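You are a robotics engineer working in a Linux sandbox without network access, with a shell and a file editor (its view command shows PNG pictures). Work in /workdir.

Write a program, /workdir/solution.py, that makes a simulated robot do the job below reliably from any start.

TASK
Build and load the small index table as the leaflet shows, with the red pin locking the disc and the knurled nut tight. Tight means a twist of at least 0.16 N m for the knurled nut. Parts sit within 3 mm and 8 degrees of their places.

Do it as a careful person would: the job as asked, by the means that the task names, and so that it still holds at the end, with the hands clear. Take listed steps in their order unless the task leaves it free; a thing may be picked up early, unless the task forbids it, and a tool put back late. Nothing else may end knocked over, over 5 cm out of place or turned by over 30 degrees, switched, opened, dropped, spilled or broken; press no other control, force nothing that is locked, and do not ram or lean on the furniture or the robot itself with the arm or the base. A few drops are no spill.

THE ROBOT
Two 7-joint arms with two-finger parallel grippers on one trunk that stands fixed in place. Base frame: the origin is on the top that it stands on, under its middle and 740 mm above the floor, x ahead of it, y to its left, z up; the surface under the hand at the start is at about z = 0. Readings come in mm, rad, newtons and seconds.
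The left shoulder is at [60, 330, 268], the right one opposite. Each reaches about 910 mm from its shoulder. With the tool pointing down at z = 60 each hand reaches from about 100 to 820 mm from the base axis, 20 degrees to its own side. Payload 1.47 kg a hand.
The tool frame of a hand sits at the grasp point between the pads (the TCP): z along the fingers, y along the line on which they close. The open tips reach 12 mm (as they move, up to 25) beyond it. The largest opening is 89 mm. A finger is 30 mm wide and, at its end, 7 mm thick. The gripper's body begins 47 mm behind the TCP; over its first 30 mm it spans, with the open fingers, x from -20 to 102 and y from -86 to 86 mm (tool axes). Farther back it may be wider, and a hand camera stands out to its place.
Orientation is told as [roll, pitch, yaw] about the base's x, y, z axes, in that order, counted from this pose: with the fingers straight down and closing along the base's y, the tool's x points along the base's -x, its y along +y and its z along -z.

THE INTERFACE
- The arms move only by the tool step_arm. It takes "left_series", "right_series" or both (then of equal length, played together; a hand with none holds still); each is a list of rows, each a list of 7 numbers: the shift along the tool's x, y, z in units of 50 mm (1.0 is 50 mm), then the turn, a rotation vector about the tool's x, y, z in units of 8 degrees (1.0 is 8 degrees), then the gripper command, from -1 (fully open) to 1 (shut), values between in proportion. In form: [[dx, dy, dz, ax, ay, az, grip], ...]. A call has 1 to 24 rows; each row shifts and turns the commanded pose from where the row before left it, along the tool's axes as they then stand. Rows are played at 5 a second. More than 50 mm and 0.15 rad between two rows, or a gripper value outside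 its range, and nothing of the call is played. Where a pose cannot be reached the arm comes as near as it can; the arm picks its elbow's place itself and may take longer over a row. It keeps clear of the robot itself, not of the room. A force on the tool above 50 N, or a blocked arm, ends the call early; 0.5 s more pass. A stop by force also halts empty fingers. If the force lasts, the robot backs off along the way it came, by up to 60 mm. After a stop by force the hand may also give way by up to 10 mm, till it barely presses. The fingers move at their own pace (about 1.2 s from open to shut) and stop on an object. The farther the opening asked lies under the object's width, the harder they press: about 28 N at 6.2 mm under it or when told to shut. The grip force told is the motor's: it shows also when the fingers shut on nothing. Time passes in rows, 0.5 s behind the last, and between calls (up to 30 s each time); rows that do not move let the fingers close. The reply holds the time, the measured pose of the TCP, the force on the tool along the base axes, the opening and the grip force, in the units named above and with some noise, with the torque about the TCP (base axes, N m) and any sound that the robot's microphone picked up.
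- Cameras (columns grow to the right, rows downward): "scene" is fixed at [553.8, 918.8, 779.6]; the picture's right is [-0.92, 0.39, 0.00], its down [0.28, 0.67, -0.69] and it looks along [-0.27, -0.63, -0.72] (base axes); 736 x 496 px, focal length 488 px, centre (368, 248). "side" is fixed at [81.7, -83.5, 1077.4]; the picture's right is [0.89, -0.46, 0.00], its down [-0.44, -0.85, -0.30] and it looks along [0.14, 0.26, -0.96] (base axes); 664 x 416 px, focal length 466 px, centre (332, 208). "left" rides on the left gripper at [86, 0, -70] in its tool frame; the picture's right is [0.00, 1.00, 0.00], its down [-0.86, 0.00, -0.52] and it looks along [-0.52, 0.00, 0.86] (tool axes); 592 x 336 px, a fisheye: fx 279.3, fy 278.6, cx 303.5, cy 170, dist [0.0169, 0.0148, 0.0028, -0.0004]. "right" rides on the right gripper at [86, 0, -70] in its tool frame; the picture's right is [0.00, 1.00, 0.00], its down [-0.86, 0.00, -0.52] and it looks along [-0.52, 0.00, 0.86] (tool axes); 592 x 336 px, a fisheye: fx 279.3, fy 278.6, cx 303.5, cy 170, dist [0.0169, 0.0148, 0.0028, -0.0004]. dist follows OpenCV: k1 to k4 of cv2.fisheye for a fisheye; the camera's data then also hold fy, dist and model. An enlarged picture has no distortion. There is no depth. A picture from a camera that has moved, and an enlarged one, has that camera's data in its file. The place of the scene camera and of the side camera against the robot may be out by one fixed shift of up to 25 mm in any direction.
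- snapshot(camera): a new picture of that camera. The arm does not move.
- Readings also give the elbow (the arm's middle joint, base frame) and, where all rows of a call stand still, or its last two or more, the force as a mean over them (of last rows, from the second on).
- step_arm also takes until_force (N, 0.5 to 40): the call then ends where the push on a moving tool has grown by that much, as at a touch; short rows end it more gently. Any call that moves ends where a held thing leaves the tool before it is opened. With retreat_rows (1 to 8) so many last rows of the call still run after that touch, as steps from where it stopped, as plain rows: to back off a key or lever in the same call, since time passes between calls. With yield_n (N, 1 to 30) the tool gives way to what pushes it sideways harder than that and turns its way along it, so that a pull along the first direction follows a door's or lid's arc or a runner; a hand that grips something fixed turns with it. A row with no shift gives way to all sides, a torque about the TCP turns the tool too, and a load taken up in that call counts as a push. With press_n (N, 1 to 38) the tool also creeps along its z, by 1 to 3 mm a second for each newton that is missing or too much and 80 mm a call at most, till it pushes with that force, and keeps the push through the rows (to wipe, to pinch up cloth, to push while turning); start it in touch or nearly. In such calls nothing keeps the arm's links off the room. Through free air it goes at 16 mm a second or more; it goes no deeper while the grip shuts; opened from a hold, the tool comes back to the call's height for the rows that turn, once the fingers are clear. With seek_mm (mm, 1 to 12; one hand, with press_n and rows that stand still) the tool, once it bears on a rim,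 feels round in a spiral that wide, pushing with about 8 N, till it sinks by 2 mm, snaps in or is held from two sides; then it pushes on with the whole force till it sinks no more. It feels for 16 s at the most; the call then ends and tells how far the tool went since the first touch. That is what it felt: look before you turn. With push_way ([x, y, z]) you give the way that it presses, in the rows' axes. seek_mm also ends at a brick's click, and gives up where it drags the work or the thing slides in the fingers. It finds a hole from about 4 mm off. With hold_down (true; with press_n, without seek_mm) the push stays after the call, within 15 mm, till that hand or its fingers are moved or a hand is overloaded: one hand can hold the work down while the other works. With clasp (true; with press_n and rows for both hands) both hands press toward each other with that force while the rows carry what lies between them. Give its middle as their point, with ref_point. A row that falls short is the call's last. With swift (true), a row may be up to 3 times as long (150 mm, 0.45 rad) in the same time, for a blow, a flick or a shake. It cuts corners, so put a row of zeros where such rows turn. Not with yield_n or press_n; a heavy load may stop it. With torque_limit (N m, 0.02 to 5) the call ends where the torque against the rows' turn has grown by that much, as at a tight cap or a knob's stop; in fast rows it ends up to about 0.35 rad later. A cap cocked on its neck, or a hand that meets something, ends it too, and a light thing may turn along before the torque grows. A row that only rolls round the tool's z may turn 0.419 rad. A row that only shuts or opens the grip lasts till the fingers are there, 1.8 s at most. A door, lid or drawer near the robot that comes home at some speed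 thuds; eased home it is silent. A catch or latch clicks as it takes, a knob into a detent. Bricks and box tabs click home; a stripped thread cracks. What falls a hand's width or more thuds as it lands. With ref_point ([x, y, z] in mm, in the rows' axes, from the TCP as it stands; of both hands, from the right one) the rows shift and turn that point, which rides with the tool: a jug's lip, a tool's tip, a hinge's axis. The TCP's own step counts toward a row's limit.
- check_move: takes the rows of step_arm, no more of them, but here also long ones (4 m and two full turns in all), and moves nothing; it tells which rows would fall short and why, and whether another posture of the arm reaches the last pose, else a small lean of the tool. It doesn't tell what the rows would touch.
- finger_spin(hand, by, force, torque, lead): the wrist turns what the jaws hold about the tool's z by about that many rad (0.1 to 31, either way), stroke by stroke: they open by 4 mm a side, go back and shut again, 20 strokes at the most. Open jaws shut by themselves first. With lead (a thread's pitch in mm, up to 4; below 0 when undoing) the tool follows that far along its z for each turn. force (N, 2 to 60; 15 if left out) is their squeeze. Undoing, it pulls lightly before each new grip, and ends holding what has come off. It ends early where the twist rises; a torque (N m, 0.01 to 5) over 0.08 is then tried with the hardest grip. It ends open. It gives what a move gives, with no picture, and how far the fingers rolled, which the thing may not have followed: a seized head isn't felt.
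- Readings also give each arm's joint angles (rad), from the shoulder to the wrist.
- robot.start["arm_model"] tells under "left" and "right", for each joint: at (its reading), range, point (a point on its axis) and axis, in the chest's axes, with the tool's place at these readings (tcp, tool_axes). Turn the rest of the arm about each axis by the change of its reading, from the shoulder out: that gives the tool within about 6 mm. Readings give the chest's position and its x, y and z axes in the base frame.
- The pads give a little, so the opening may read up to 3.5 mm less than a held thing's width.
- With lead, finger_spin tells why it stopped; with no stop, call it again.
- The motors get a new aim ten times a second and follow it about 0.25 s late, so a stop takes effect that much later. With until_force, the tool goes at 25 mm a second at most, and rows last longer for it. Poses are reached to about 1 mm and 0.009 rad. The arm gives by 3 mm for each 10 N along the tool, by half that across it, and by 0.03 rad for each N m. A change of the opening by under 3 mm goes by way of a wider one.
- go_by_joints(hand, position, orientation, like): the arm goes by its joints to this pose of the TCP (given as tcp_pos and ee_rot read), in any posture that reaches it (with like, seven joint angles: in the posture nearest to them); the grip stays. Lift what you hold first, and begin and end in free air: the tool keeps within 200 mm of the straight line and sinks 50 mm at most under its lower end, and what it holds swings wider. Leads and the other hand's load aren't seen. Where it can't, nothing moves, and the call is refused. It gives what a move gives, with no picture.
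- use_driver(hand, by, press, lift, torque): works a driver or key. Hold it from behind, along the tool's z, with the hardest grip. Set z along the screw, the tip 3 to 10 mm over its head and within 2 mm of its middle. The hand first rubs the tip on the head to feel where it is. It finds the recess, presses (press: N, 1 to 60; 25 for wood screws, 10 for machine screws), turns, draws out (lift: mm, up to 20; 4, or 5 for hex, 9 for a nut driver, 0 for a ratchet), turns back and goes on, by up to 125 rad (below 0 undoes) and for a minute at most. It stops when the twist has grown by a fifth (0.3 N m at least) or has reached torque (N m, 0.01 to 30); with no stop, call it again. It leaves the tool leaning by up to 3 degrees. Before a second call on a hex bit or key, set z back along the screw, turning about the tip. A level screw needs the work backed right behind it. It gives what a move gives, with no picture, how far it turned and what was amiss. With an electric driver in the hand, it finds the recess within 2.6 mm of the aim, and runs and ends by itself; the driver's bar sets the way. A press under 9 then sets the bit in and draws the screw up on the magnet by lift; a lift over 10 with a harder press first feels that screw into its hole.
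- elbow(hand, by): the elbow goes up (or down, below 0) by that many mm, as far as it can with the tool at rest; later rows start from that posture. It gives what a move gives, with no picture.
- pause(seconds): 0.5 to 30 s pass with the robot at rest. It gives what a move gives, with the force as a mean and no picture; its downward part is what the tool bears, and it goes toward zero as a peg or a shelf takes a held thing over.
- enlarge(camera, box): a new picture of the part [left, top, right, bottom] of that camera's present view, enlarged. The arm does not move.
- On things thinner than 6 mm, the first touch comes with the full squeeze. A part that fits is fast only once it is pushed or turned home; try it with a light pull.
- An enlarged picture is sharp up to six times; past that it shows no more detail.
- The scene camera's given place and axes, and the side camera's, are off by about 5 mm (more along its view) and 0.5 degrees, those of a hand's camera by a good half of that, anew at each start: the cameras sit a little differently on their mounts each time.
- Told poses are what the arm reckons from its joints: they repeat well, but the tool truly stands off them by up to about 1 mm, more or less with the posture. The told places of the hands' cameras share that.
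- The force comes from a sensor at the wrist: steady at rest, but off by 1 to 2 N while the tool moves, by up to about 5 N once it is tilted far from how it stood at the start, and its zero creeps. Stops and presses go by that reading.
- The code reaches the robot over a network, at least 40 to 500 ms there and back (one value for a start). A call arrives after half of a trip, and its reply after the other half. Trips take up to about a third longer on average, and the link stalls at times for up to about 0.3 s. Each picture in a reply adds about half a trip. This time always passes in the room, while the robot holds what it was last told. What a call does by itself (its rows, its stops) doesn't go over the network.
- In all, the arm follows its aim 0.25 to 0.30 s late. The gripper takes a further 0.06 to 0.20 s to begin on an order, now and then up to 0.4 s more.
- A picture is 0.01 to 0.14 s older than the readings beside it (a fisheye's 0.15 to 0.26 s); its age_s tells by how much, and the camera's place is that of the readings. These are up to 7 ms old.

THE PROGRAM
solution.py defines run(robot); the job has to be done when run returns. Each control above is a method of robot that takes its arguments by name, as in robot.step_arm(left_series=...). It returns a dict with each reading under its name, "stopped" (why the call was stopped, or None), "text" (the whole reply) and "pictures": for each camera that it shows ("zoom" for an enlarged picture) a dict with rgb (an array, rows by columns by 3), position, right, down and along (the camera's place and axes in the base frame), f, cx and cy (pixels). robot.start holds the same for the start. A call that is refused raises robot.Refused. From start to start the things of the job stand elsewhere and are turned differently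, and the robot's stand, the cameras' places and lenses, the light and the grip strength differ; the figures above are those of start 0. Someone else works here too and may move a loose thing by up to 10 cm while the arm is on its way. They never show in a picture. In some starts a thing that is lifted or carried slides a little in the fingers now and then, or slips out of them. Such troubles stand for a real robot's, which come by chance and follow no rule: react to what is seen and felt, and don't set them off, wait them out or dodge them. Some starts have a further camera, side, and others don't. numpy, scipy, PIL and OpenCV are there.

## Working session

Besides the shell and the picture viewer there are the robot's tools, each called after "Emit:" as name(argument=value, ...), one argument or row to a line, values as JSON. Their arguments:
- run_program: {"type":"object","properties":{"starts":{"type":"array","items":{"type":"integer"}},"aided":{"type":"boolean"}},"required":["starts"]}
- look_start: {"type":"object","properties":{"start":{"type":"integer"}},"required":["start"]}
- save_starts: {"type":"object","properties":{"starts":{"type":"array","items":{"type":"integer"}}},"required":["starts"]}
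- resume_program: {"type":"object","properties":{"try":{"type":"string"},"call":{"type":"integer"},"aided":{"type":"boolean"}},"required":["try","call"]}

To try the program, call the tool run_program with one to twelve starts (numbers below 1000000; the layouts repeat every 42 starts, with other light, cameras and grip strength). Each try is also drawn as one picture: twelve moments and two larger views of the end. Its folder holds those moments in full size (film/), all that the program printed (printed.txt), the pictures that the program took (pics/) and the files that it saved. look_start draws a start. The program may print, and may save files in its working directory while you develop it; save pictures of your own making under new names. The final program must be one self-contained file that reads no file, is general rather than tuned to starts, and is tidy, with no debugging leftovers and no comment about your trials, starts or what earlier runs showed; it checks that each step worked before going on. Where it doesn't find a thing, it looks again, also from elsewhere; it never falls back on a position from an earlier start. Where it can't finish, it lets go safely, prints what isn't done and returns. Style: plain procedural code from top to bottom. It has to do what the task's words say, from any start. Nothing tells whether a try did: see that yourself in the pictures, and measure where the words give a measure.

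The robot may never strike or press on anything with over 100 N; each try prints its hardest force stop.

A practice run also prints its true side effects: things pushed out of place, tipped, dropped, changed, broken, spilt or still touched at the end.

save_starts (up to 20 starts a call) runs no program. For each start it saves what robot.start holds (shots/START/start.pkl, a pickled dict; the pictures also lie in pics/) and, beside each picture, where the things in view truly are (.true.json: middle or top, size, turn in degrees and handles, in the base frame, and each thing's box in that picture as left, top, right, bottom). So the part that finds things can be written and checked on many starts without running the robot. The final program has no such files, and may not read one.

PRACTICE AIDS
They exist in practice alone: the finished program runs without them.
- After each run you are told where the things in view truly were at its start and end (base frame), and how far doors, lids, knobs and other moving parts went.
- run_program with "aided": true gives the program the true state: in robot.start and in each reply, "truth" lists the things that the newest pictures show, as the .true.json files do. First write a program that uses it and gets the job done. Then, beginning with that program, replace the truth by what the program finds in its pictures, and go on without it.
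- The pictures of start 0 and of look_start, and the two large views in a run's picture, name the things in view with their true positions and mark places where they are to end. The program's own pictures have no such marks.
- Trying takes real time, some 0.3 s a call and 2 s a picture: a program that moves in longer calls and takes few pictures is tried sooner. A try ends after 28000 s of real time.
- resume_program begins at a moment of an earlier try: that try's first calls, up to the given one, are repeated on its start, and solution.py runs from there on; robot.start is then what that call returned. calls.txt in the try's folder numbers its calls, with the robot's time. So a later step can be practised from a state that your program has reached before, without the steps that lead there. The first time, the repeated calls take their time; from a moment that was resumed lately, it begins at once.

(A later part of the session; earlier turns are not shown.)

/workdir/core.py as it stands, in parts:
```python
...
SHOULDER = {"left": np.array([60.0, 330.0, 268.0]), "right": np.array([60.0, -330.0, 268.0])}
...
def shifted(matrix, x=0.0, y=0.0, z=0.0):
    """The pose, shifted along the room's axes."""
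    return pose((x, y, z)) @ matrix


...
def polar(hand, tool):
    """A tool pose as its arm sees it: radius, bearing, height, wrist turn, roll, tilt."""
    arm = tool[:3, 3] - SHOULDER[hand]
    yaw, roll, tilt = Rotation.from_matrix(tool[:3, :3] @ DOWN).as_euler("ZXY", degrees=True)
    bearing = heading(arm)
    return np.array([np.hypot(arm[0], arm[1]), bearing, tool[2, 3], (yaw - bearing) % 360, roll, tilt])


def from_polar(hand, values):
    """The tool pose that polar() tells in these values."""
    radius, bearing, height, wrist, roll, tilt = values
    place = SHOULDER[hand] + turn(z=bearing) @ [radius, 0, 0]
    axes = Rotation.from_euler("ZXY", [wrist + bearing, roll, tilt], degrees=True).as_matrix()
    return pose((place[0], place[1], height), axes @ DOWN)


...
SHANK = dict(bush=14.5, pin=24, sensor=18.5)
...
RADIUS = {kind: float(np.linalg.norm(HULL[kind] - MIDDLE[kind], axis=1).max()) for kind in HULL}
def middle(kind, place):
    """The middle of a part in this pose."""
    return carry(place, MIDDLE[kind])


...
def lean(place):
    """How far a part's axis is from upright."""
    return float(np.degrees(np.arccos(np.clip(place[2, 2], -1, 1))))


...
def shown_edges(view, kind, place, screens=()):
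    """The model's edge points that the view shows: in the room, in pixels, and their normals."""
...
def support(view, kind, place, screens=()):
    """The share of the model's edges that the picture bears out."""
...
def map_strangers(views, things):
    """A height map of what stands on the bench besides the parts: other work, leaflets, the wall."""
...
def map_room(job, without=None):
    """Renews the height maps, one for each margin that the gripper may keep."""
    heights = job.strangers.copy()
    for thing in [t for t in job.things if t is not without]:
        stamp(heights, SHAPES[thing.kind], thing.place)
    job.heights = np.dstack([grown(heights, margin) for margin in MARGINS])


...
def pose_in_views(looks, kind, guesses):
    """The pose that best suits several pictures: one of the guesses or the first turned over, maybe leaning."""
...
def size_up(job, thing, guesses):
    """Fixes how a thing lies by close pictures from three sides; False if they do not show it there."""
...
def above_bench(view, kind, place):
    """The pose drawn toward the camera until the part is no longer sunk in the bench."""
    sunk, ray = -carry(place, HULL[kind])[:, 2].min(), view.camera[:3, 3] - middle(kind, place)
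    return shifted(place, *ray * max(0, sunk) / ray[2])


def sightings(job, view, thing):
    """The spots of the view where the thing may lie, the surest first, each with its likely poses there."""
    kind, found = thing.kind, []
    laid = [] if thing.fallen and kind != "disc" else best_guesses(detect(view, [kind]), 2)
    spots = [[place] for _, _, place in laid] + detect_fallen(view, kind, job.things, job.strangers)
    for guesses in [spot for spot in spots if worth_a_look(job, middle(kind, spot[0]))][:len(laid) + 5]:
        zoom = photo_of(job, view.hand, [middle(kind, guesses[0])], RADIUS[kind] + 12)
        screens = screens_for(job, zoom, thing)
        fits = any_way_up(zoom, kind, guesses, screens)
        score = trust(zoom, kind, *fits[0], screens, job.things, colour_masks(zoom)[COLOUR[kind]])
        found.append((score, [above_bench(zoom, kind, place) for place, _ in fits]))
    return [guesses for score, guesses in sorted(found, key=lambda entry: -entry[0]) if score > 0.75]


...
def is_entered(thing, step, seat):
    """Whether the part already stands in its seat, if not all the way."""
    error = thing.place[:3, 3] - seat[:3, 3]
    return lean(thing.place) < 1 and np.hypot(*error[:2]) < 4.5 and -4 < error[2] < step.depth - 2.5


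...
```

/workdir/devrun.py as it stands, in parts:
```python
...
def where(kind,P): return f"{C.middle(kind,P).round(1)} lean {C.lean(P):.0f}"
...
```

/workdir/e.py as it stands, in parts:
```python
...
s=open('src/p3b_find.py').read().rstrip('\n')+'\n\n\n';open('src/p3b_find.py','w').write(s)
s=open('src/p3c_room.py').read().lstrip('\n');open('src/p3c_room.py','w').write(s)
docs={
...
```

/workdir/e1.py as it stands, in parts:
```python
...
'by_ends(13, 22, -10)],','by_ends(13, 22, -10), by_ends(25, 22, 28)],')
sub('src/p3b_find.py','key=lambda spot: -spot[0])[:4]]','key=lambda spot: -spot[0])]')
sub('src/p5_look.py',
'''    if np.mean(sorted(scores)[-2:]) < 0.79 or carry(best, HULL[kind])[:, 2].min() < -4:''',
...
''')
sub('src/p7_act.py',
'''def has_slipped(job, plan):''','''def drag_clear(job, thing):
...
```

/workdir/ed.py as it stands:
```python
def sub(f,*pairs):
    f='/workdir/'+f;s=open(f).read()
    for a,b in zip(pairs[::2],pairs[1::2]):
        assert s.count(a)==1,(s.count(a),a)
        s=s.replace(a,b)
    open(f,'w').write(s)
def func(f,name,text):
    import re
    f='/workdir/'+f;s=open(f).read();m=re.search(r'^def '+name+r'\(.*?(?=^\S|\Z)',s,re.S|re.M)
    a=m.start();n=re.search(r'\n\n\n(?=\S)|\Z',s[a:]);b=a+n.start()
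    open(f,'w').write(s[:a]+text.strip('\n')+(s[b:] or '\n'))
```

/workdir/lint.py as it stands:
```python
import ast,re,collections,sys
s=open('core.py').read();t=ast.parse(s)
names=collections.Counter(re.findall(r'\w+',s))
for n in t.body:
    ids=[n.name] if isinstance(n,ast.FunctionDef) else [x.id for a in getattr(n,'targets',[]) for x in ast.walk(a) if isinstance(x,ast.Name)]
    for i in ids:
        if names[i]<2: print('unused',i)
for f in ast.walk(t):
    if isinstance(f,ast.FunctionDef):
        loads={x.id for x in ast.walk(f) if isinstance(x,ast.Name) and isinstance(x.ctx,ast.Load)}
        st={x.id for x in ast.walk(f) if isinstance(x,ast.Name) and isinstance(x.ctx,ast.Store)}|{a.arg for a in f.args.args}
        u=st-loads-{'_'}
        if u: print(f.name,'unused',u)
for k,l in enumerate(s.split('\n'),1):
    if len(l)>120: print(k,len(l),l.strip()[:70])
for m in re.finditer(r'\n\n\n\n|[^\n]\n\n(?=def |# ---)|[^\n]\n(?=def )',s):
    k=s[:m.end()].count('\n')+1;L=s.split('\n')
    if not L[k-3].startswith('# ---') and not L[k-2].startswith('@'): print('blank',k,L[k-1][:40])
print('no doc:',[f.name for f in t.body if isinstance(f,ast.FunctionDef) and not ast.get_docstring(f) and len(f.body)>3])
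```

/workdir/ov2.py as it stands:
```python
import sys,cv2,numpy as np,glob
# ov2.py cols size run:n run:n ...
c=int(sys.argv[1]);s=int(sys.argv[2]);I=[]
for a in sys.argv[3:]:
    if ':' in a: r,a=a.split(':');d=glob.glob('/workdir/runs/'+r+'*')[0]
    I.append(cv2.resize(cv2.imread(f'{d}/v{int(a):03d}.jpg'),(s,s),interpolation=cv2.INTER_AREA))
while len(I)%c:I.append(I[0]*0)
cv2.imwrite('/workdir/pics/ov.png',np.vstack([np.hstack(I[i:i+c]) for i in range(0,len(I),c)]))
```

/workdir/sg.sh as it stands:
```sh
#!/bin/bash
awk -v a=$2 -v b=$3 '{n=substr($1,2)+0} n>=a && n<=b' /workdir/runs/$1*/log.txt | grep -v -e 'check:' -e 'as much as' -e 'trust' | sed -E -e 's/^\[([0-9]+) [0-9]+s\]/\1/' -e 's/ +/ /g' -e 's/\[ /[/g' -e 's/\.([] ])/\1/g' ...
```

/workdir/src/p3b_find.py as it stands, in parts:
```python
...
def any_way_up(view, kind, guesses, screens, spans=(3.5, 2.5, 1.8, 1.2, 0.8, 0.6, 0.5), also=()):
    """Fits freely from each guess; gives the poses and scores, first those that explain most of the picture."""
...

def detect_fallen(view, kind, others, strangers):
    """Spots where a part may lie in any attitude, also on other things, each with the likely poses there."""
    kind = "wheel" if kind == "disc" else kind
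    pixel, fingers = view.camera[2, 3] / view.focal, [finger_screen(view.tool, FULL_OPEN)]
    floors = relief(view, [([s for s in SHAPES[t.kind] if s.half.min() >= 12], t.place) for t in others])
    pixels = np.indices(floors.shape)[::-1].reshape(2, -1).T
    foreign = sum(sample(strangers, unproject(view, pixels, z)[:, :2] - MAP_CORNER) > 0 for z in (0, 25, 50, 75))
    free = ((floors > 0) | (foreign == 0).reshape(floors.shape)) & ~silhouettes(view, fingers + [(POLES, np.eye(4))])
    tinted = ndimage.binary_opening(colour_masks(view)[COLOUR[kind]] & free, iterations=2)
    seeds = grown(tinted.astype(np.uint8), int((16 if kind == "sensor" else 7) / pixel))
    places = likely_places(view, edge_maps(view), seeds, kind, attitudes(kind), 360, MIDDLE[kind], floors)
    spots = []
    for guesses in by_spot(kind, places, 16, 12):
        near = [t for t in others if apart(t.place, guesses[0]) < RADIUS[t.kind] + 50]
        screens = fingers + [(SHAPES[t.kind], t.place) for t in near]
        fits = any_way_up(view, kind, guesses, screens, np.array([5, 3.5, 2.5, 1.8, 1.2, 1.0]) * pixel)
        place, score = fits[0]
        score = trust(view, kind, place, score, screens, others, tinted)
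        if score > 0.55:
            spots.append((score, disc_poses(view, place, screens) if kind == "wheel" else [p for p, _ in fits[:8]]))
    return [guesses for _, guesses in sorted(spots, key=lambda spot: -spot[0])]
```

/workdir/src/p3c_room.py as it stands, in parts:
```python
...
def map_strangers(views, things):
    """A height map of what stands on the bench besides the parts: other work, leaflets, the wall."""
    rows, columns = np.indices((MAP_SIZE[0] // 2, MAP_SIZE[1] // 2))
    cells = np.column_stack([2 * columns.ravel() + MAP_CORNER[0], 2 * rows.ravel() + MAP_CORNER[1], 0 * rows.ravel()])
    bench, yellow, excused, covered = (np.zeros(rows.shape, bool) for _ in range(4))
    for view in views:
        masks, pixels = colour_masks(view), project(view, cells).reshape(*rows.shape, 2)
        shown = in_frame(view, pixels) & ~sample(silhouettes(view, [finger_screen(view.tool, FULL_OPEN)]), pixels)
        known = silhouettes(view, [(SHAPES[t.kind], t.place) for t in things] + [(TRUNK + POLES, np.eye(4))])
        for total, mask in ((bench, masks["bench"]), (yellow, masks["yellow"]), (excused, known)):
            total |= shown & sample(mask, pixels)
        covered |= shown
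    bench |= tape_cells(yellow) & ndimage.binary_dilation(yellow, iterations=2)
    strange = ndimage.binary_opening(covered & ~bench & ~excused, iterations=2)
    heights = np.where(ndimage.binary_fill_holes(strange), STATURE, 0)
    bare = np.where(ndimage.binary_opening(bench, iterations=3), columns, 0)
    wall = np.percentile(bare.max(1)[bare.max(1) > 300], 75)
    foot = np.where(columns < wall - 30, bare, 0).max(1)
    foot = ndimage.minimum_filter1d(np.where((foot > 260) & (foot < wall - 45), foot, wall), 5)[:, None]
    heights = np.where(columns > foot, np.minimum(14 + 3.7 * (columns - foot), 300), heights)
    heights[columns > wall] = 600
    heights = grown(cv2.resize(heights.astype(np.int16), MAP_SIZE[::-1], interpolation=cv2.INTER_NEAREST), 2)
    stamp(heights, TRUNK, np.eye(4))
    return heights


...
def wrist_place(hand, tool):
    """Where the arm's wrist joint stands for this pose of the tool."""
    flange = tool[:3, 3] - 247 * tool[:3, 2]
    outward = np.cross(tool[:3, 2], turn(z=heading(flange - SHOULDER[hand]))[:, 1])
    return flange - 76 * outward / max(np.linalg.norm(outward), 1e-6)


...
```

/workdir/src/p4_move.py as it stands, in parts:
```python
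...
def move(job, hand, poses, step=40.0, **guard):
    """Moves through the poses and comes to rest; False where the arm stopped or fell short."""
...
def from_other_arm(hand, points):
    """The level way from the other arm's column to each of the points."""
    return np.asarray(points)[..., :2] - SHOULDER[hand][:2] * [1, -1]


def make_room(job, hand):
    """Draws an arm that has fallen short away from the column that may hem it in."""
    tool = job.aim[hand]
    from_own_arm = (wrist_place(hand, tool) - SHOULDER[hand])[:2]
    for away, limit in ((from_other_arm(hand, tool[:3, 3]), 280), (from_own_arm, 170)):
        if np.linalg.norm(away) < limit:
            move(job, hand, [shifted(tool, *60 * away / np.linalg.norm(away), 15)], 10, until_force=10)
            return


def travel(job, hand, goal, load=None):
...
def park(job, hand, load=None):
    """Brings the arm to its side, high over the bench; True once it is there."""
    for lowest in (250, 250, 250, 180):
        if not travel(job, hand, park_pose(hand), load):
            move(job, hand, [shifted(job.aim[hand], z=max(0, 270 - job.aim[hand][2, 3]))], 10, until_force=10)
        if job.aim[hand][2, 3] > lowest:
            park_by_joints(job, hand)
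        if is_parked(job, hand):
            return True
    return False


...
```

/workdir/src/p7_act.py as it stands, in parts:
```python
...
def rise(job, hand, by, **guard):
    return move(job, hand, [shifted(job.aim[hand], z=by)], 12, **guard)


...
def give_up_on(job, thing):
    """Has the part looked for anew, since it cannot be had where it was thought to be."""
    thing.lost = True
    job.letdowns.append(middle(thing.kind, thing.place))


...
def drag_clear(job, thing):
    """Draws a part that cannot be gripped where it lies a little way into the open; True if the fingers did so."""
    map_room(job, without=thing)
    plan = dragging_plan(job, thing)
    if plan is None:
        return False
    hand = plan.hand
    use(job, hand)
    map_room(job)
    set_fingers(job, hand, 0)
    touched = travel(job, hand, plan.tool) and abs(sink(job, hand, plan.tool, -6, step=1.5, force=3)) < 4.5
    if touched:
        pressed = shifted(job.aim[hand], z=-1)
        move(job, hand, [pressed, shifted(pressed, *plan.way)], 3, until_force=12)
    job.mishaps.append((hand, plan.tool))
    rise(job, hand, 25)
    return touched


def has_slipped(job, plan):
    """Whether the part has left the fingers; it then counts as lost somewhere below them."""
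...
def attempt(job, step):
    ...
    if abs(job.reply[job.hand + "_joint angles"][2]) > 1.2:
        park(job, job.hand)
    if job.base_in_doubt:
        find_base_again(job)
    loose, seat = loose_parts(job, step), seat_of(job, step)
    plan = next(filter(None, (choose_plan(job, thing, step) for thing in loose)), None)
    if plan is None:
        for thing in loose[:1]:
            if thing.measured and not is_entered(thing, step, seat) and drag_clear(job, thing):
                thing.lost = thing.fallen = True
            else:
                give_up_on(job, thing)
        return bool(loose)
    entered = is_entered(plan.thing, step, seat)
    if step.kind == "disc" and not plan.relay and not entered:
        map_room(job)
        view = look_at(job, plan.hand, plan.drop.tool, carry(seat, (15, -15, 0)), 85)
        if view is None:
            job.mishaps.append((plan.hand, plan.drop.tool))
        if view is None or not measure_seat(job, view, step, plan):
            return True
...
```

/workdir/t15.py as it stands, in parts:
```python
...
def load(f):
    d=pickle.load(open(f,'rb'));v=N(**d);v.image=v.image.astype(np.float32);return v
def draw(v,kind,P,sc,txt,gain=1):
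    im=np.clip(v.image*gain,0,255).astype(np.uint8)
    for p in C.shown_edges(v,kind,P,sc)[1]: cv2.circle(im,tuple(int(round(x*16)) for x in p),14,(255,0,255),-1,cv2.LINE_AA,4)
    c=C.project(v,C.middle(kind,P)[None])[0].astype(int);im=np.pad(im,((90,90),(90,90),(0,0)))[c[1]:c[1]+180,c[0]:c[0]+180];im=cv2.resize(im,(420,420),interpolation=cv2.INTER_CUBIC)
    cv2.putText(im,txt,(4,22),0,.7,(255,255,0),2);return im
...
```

View /workdir/pics/ov.png

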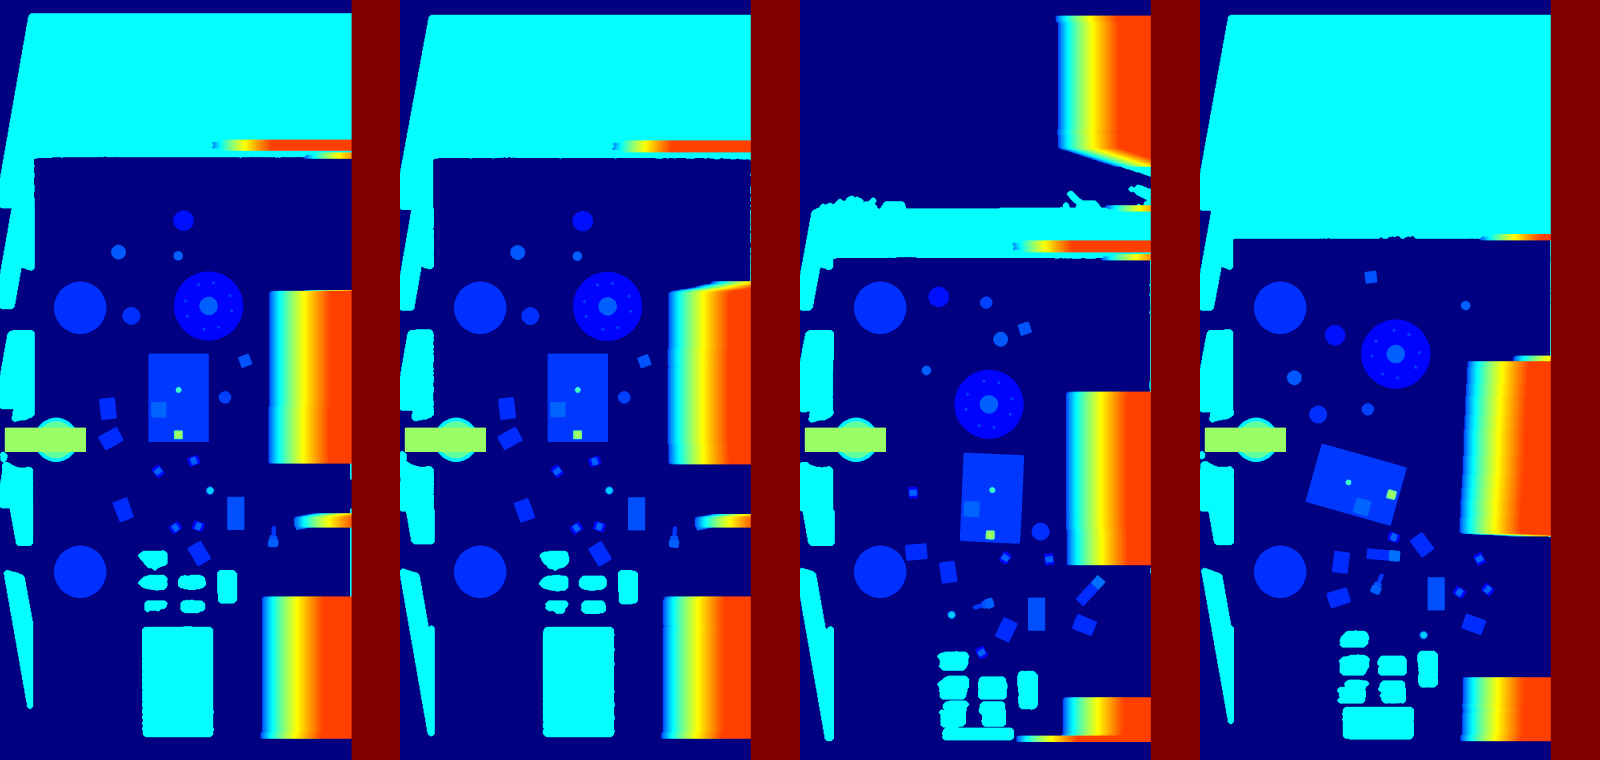

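```bash
cd /workdir && cat > e2.py <<'EOF'
from ed import *
sub('src/p3c_room.py',
'''    bare = np.where(ndimage.binary_opening(bench, iterations=3), columns, 0)
''','''    bare, passable = (np.where(ndimage.binary_opening(m, iterations=3), columns, 0) for m in (bench, bench | excused))
''',
'''    foot = np.where(columns < wall - 30, bare, 0).max(1)
    foot = ndimage.minimum_filter1d(np.where((foot > 260) & (foot < wall - 45), foot, wall), 5)[:, None]
''','''    foot, end = (np.where(columns < wall - 30, stretch, 0).max(1) for stretch in (bare, passable))
    foot = ndimage.minimum_filter1d(np.where((foot > 260) & (end < wall - 45), foot, wall), 5)[:, None]
''')
func('src/p4_move.py','make_room','''
def make_room(job, hand):
    """Draws an arm that has fallen short away from a column that may hem it in, or in from the end of its reach."""
    tool = job.aim[hand]
    other, own = from_other_arm(hand, tool[:3, 3]), (wrist_place(hand, tool) - SHOULDER[hand])[:2]
    for away, room in ((other, np.hypot(*other) - 280), (own, np.hypot(*own) - 170), (-own, 560 - np.hypot(*own))):
        if room < 0:
            move(job, hand, [shifted(tool, *60 * away / np.hypot(*away), 15)], 10, until_force=10)
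            return
''')
sub('src/p4_move.py','for lowest in (250, 250, 250, 180):','for lowest in (250, 250, 250, 250, 250, 180):',
'''        if job.aim[hand][2, 3] > lowest:''','''        if job.aim[hand][2, 3] > lowest and polar(hand, job.aim[hand])[0] < 480:''')
EOF
python3 e2.py; python3 build.py; python3 lint.py
W=120 ./sg.sh 035_start253 886 1075 | grep -v -e wide | cut -c1-100| head -40; echo; W=120 ./sg.sh 035_start271 0 3000 | tac | sed '/INJ/q' | tac | grep -e INJ -e pose_in -e plan -e FAIL | head -24
```

```text
unused run
map_strangers unused {'total'}
blank 19 # --------------------------------------
no doc: []
886 pose_in_views v173 sensor 0.93 [319 -31 8.6] lean 91
886 FORCED noplan sensor [319 -31 8.6] lean 91
890 dragplan ('left', array([440., -54., 41., 234., 0., 0]), array([26., 0., 0]))
894 sink to -6 left 0.7 xy [-2.28 -0.57] F [0.9 -0.2 0.7]
896 dragged True
896 == 17 sensor
904 sightings v175 sensor 0.00 [354.1 -240.5 24.7] lean 20
905 sightings v176 sensor 0.81 [336.2 -51 4.8] lean 3
906 sightings v177 sensor 0.65 [321.4 -235.5 21.8] lean 135
907 sightings v178 sensor 0.46 [377.7 -235.2 21.5] lean 141
908 sightings v179 sensor 0.66 [334.9 -22.6 23.2] lean 170
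917 pose_in_views v182 sensor 0.59 [338.2 -44 14.3] lean 14
917 FAIL size_up
921 sightings v184 sensor 0.80 [335 -43.1 28 ] lean 167
922 sightings v185 sensor 0.45 [338.3 -237 16.6] lean 119
923 sightings v186 sensor 0.89 [334.6 -15.8 25.2] lean 5
924 sightings v187 sensor 0.84 [336.4 -49.7 25.3] lean 8
925 sightings v188 sensor 0.44 [320.6 -235.3 19.8] lean 138
934 pose_in_views v191 sensor 0.53 [338 -15.7 21.8] lean 158
934 FAIL size_up
943 pose_in_views v194 sensor 0.52 [331.1 -49.1 10.3] lean 18
943 FAIL size_up
952 pose_in_views v197 sensor 0.58 [333.3 -40.4 24.8] lean 156
952 FAIL size_up
957 sightings v199 sensor 0.44 [306.7 -244.2 24.8] lean 162
958 sightings v200 sensor 0.62 [300.7 -234.4 22.9] lean 146
959 sightings v201 sensor 0.77 [336.8 -16.7 24.8] lean 5
960 sightings v202 sensor 0.61 [342 -235.2 21.6] lean 137
961 sightings v203 sensor 0.48 [357.5 -240.5 12.6] lean 107
970 pose_in_views v206 sensor 0.62 [338 -19.7 17.2] lean 19
970 FAIL size_up
974 sightings v208 sensor 0.70 [258.3 -269.2 15.3] lean 108
975 sightings v209 sensor 0.63 [693 -253.8 21.9] lean 43
976 sightings v210 sensor 0.47 [266.1 -253.6 23 ] lean 18
977 sightings v211 sensor 0.62 [536.8 -240.4 24.7] lean 155
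978 sightings v212 sensor 0.51 [668.9 -254.3 25.4] lean 27
980 sightings v214 sensor 0.70 [235.2 -269.3 15.4] lean 108
981 sightings v215 sensor 0.50 [101.6 -253.4 23.2] lean 24
982 sightings v216 sensor 0.56 [88.7 -262.3 9.8] lean 95
983 sightings v217 sensor 0.69 [258.5 -269.5 16.4] lean 108

462 INJECTED drop piece [253 130 192] base [251 182]
464 FAIL insert
501 pose_in_views v085 piece 0.72 [257.6 149.4 68.3] lean 165
501 FAIL size_up
541 pose_in_views v112 piece 0.50 [206.7 -395.7 22.2] lean 102
541 FAIL size_up
552 pose_in_views v115 piece 0.58 [208.2 -389.7 19.9] lean 72
552 FAIL size_up
589 pose_in_views v137 piece 0.75 [236.9 283.7 10 ] lean 130
589 FAIL size_up
615 pose_in_views v152 piece 0.76 [250.2 251.4 72.2] lean 161
615 FAIL size_up
629 pose_in_views v155 piece 0.94 [192.6 196.4 56.2] lean 176
629 FAIL size_up
695 pose_in_views v197 piece 0.39 [197.2 284.3 28.5] lean 94
695 FAIL size_up
705 pose_in_views v200 piece 0.58 [303.1 289 13.9] lean 19
705 FAIL size_up
723 pose_in_views v209 piece 0.59 [302.8 290.8 22.7] lean 160
723 FAIL size_up
734 pose_in_views v212 piece 0.57 [306.8 296 25.2] lean 96
734 FAIL size_up
755 pose_in_views v221 piece 0.40 [246.1 97.2 9.2] lean 137
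755 FAIL size_up
```

```bash
cd /workdir && grep -h ' wide' runs/035_start253/log.txt | awk '{n=substr($1,2)+0} n>=896 && n<=960' | cut -c1-260;  grep -h ' wide' runs/035_start271/log.txt | awk '{n=substr($1,2)+0} n>=462 && n<=520' | cut -c1-200; python3 ov2.py 3 420 035_start253:174 176 186 035_start271:$(grep -h ' wide' runs/035_start271/log.txt | awk '{n=substr($1,2)+0} n>=462 {print substr($4,2)+0}' | head -3 | tr '\n' ' ')
```

```text
[903 1955s]   wide v174 ['[ 367.4 -235.    22.8] lean 136', '[335.7 -51.2   5.8] lean 4', '[ 319.9 -235.1   22.4] lean 136', '[ 374.3 -235.4   22.1] lean 142', '[334.1 -13.2  24.6] lean 22', '[338.5 -33.6   7. ] lean 91', '[ 322.3 -235.    22.8] lean 138', '[3
[920 1976s]   wide v183 ['[336.2 -50.1   5.4] lean 5', '[ 334.3 -240.3   11.8] lean 103', '[335.2 -14.9  25.9] lean 9', '[336.1 -49.6  24.3] lean 11', '[ 323.6 -234.5   21.7] lean 140']
[956 2033s]   wide v198 ['[336.4 -33.6   5.5] lean 89', '[336.8 -50.6   5.6] lean 3', '[ 307.8 -240.9   11.6] lean 101', '[ 298.  -235.1   21.8] lean 141', '[335.1 -13.8  25.8] lean 20', '[ 343.7 -234.8   22.1] lean 138', '[338.2 -23.4  23.2] lean 175', '[ 357
[467 1213s]   wide v065 ['[241.2 249.6  76.7] lean 20', '[197.8 208.7  79.6] lean 162', '[261.9 132.7  78.1] lean 91', '[249.5 150.3  81. ] lean 173', '[253.6 146.5  72.5] lean 175']
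[476 1244s]   wide v071 ['[259.5 126.9  61.8] lean 93', '[238.4 146.8  78.1] lean 86', '[239.1 142.2  79.8] lean 107', '[265.  139.6  78.2] lean 172', '[253.5 146.5  72.4] lean 179']
[485 1276s]   wide v077 ['[296.7 205.   78.7] lean 161', '[298.2 199.5  78.6] lean 163', '[255.4 148.5  81.8] lean 174', '[263.3 138.5  77.1] lean 96', '[252.7 145.5  72.1] lean 178', '[306.7 189.5  7
[506 1343s]   wide v086 ['[ 656.2 -330.3   11.5] lean 70', '[ 657.9 -329.7   12.2] lean 28', '[ 664.5 -329.     7.2] lean 4', '[ 676.7 -322.4   17.1] lean 95', '[ 616.  -330.5   12.7] lean 142', '[ 62
[512 1343s]   wide v092 ['[ -56.5 -202.    14.4] lean 16', '[ -48.5 -208.1   12.8] lean 170', '[-111.8 -565.5   13.3] lean 140', '[ -38.3 -214.5   11.5] lean 93', '[ -26.3 -222.5    9.5] lean 162', '[
[519 1357s]   wide v098 ['[376.9  27.5  11.6] lean 108', '[ 388.5 -179.8   12.1] lean 34', '[381.3 -32.1  11.2] lean 89', '[373.5 -10.9  12.7] lean 80', '[362.6 -33.5  17.9] lean 122', '[378.9  21.4  
```

View /workdir/pics/ov.png

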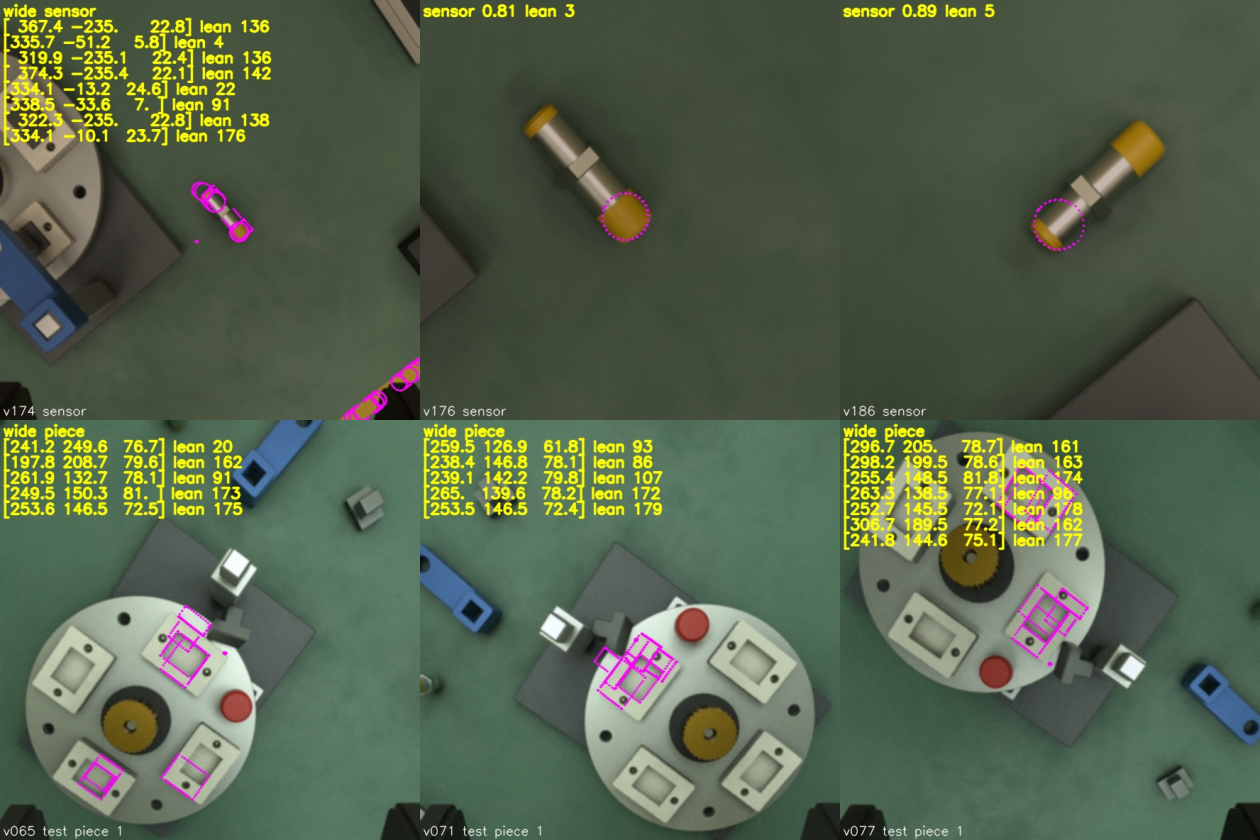

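```bash
cd /workdir && cat > e3.py <<'EOF'
from ed import *
sub('src/p3b_find.py',
'''    return [guesses for _, guesses in sorted(spots, key=lambda spot: -spot[0])]
''','''    return pooled(kind, [guesses for _, guesses in sorted(spots, key=lambda spot: -spot[0])])
''',
'''def detect_fallen(view, kind, others, strangers):''','''def pooled(kind, spots):
    """Joins the spots that lie along one slender part, since either end of it may pass for the whole seen end-on."""
    kept = []
    for guesses in spots:
        gaps = [np.linalg.norm((middle(kind, other[0]) - middle(kind, guesses[0]))[:2]) for other in kept]
        if kind in SHANK and min(gaps, default=np.inf) < RADIUS[kind]:
            kept[np.argmin(gaps)] += guesses[:3]
        else:
            kept.append(guesses)
    return kept


def detect_fallen(view, kind, others, strangers):''')
sub('src/p7_act.py',
'''    rise(job, hand, 25)
    return touched
''','''    rise(job, hand, 25)
    thing.fallen = True
    thing.lost = not size_up(job, thing, [shifted(thing.place, *share * plan.way) for share in (0.5, 1, 0)])
    return touched
''',
'''            if thing.measured and not is_entered(thing, step, seat) and drag_clear(job, thing):
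                thing.lost = thing.fallen = True
            else:
                give_up_on(job, thing)
''','''            if not thing.measured or is_entered(thing, step, seat) or not drag_clear(job, thing):
                give_up_on(job, thing)
''')
EOF
python3 e3.py; python3 build.py; python3 lint.py
cat > t23.py <<'EOF'
from t15 import *
import glob
job,_,_=pickle.load(open('runs/035_start253/state17_896.pkl','rb'))
for n,z in ((174,176),(183,184),(198,201)):
    v=load(f'runs/035_start253/v{n}_1.pkl');O=[t for t in job.things if t.kind!='sensor']
    S=C.detect_fallen(v,'sensor',O,job.strangers);print([(C.middle('sensor',g[0]).round().tolist(),len(g)) for g in S])
    zv=load(f'runs/035_start253/v{z}_1.pkl')
    for g in S:
        if abs(C.middle('sensor',g[0])[1]+33)<30:
            p,s=C.any_way_up(zv,'sensor',g,zv.screens)[0];print('  ',C.middle('sensor',p),round(C.lean(p)),round(s,2))
# maps
import types
for r in ('035_start258','035_start269','035_start267','035_start257'):
    V=pickle.load(open(sorted(glob.glob(f'runs/{r}/survey*.pkl'),key=len)[-1],'rb'))
    for v in V: v.image=v.image.astype(np.float32)
    job,_,_=pickle.load(open(glob.glob(f'runs/{r}/state0_*.pkl')[0],'rb'))
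    for v in V: v.camera=v.tool@job.mount[v.hand]
    h=C.map_strangers(V,job.things);d=h!=job.strangers
    print(r,d.sum(),*( (np.argwhere(d).min(0)[::-1]+C.MAP_CORNER,np.argwhere(d).max(0)[::-1]+C.MAP_CORNER) if d.any() else ()))
EOF
OMP_NUM_THREADS=1 python3 t23.py
```

```text
unused run
map_strangers unused {'total'}
blank 19 # --------------------------------------
no doc: []
[([367.0, -235.0, 23.0], 8), ([336.0, -51.0, 6.0], 11), ([320.0, -235.0, 22.0], 7), ([334.0, -13.0, 25.0], 11)]
   [335.96 -51.36   5.25] 3 0.84
   [334.96 -21.74  24.81] 167 0.67
[([334.0, -240.0, 12.0], 9), ([336.0, -50.0, 5.0], 14), ([335.0, -16.0, 25.0], 8)]
   [336.61 -50.37   5.11] 6 0.83
   [334.64 -16.27  23.96] 3 0.8
[([336.0, -34.0, 6.0], 17), ([308.0, -241.0, 12.0], 14), ([342.0, -236.0, 21.0], 4)]
   [335.99 -34.01  13.29] 114 0.91
035_start258 9324 [ -66. -689.] [739. 749.]
035_start269 12550 [-100. -743.] [737. 790.]
035_start267 5102 [ -58. -741.] [737. 513.]
035_start257 8444 [-108. -547.] [ 687. 1061.]
```

```bash
cd /workdir && cat > t24.py <<'EOF'
from t15 import *
import glob
job,_,_=pickle.load(open('runs/035_start253/state17_896.pkl','rb'));I=[]
for n,z in ((174,176),(183,184),(198,201)):
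    v=load(f'runs/035_start253/v{n}_1.pkl');O=[t for t in job.things if t.kind!='sensor']
    S=C.detect_fallen(v,'sensor',O,job.strangers);G=[p for g in S if abs(C.middle('sensor',g[0])[1]+33)<30 for p in g]
    zv=load(f'runs/035_start253/v{z}_1.pkl');print(n,[round(C.lean(p)) for p in G])
    F=C.any_way_up(zv,'sensor',G,zv.screens);print([(round(C.lean(p)),round(s,2),len(C.shown_edges(zv,'sensor',p)[0])) for p,s in F[:9]])
    L=[f for f in F if 60<C.lean(f[0])<125]
    for p,s in L[:1]: I.append(draw(zv,'sensor',p,zv.screens,f'{s:.2f} {C.lean(p):.0f}',1.6))
cv2.imwrite('pics/ov.png',np.hstack(I)[...,::-1])
for r in ('035_start258','035_start269','035_start267','035_start257'):
    V=pickle.load(open(sorted(glob.glob(f'runs/{r}/survey*.pkl'),key=len)[-1],'rb'))
    for v in V: v.image=v.image.astype(np.float32)
    job,_,_=pickle.load(open(glob.glob(f'runs/{r}/state0_*.pkl')[0],'rb'))
    for v in V: v.camera=v.tool@job.mount[v.hand]
    h=C.map_strangers(V,job.things);d=C.ndimage.binary_opening(abs(h-job.strangers)>20,iterations=3)
    print(r,d.sum(),*( (np.argwhere(d).min(0)[::-1]+C.MAP_CORNER,np.argwhere(d).max(0)[::-1]+C.MAP_CORNER) if d.any() else ()))
EOF
OMP_NUM_THREADS=1 python3 t24.py
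```

```text
174 [4, 3, 3, 3, 3, 177, 4, 3, 91, 160, 141, 22, 175, 87, 144, 19, 23, 168, 165, 178, 178, 178]
[(3, 0.84, 59), (5, 0.78, 66), (4, 0.76, 66), (5, 0.76, 59), (3, 0.73, 61), (160, 0.71, 80), (88, 0.7, 108), (141, 0.68, 92), (4, 0.67, 66)]
183 [4, 4, 5, 160, 4, 166, 4, 140, 11, 11, 167, 95, 92, 81, 5, 5, 23, 21, 16, 16, 21, 17]
[(6, 0.83, 59), (167, 0.81, 70), (3, 0.8, 66), (7, 0.81, 56), (3, 0.77, 66), (161, 0.75, 79), (6, 0.76, 66), (12, 0.77, 54), (9, 0.75, 55)]
198 [89, 115, 82, 94, 48, 141, 2, 139, 4, 4, 3, 21, 169, 18, 5, 22, 5]
[(114, 0.91, 98), (92, 0.89, 98), (88, 0.86, 109), (50, 0.83, 94), (88, 0.81, 109), (20, 0.79, 73), (6, 0.8, 55), (2, 0.76, 58), (18, 0.75, 64)]
035_start258 4572 [ 598. -218.] [ 739. -185.]
035_start269 97 [522. 617.] [534. 629.]
035_start267 43 [642. 208.] [650. 215.]
035_start257 2776 [ 488. 1048.] [ 687. 1061.]
```

View /workdir/pics/ov.png

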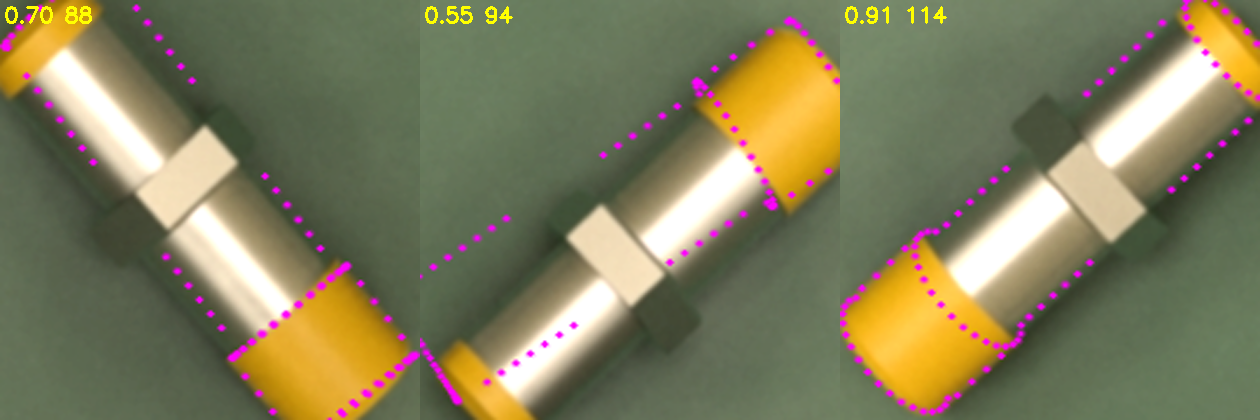

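```bash
cd /workdir && cat > t25.py <<'EOF'
from t15 import *
job,_,_=pickle.load(open('runs/035_start253/state17_896.pkl','rb'))
for n,z,su in ((174,176,180),(183,184,189),(183,187,192),(198,201,204)):
    v=load(f'runs/035_start253/v{n}_1.pkl');O=[t for t in job.things if t.kind!='sensor']
    S=C.detect_fallen(v,'sensor',O,job.strangers);zv=load(f'runs/035_start253/v{z}_1.pkl')
    V=[load(f'runs/035_start253/v{k}_1.pkl') for k in (su+2,su,su+1)];looks=[(x,x.screens) for x in V]
    for G in [g for g in S if abs(C.middle('sensor',g[0])[1]+33)<30]:
        P=[C.above_bench(zv,'sensor',p) for p,_ in C.any_way_up(zv,'sensor',G,zv.screens)]
        D=[p for k,p in enumerate(P) if all(p[:3,2]@q[:3,2]<0.85 for q in P[:k])]
        for L in (P,D):
            b=C.pose_in_views(looks,'sensor',L);print(n,[round(C.lean(p)) for p in L[:4]],C.middle('sensor',b),round(C.lean(b)),round(np.mean([C.support(x,'sensor',b,s) for x,s in looks]),2),end=' | ')
        print()
EOF
OMP_NUM_THREADS=1 python3 t25.py
```

```text
174 [3, 5, 4, 5] [336.98 -48.64  20.81] 175 0.52 | 174 [3, 160, 88, 141] [335.53 -32.09   8.88] 93 0.9 | 
174 [167, 173, 164, 144] [340.58 -27.02  27.57] 147 0.66 | 174 [167, 18, 26, 86] [335.51 -21.     4.01] 100 0.64 | 
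183 [6, 167, 7, 161] [338.41 -50.09  16.8 ] 164 0.55 | 183 [6, 167, 94] [335.55 -32.25   8.53] 91 0.9 | 
183 [3, 3, 12, 24] [335.6  -19.44  22.7 ] 159 0.58 | 183 [3] [335.6  -19.44  22.7 ] 159 0.58 | 
183 [5, 166, 8, 161] [331.   -48.4    2.74] 12 0.56 | 183 [5, 166, 89] [335.42 -31.92   8.82] 93 0.9 | 
183 [4, 4, 21, 24] [338.26 -14.84  21.45] 161 0.51 | 183 [4] [338.26 -14.84  21.45] 161 0.51 | 
198 [114, 92, 88, 50] [335.35 -31.86   8.83] 92 0.87 | 198 [114, 50, 20, 144] [335.33 -31.88   8.82] 92 0.89 | 
```

```bash
cd /workdir && cat > e4.py <<'EOF'
from ed import *
sub('src/p5_look.py',
'''        found.append((score, [above_bench(zoom, kind, place) for place, _ in fits]))
''','''        places = [above_bench(zoom, kind, place) for place, _ in fits]
        found.append((score, differently_pointing(places) if kind in SHANK else places))
''',
'''def sightings(job, view, thing):''','''def differently_pointing(places):
    """Those of the poses whose axis points another way than that of every pose before them."""
    return [place for k, place in enumerate(places) if all(place[:3, 2] @ other[:3, 2] < 0.85 for other in places[:k])]


def sightings(job, view, thing):''')
EOF
python3 e4.py; python3 build.py; python3 lint.py; cp core.py solution.py; cp core.py core_036.py; python3 -m pyflakes solution.py 2>&1 | head; awk 'length>120' solution.py | wc -l; grep -n -E 'open\(|pickle|truth|import (os|sys)' solution.py; wc -l solution.py
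python3 - <<'EOF'
# smoke test of the changed paths without the robot
import pickle,numpy as np,core as C
from types import SimpleNamespace as N
job,_,_=pickle.load(open('runs/035_start258/state16_780.pkl','rb'));C.map_room(job)
calls=[];C.move=lambda job,h,p,*a,**k:calls.append(C.polar(h,p[-1]).round())
job.aim['left']=C.from_polar('left',[766,-45,156,55,0,-22]);C.make_room(job,'left');print(calls)
job.aim['left']=C.from_polar('left',[400,-45,156,55,0,0]);C.make_room(job,'left');print(calls)
EOF
```

```text
unused run
map_strangers unused {'total'}
blank 19 # --------------------------------------
no doc: []
python3.13: No module named pyflakes
0
1985 solution.py
[array([706., -44., 171.,  54.,   0., -22.])]
[array([706., -44., 171.,  54.,   0., -22.])]
```

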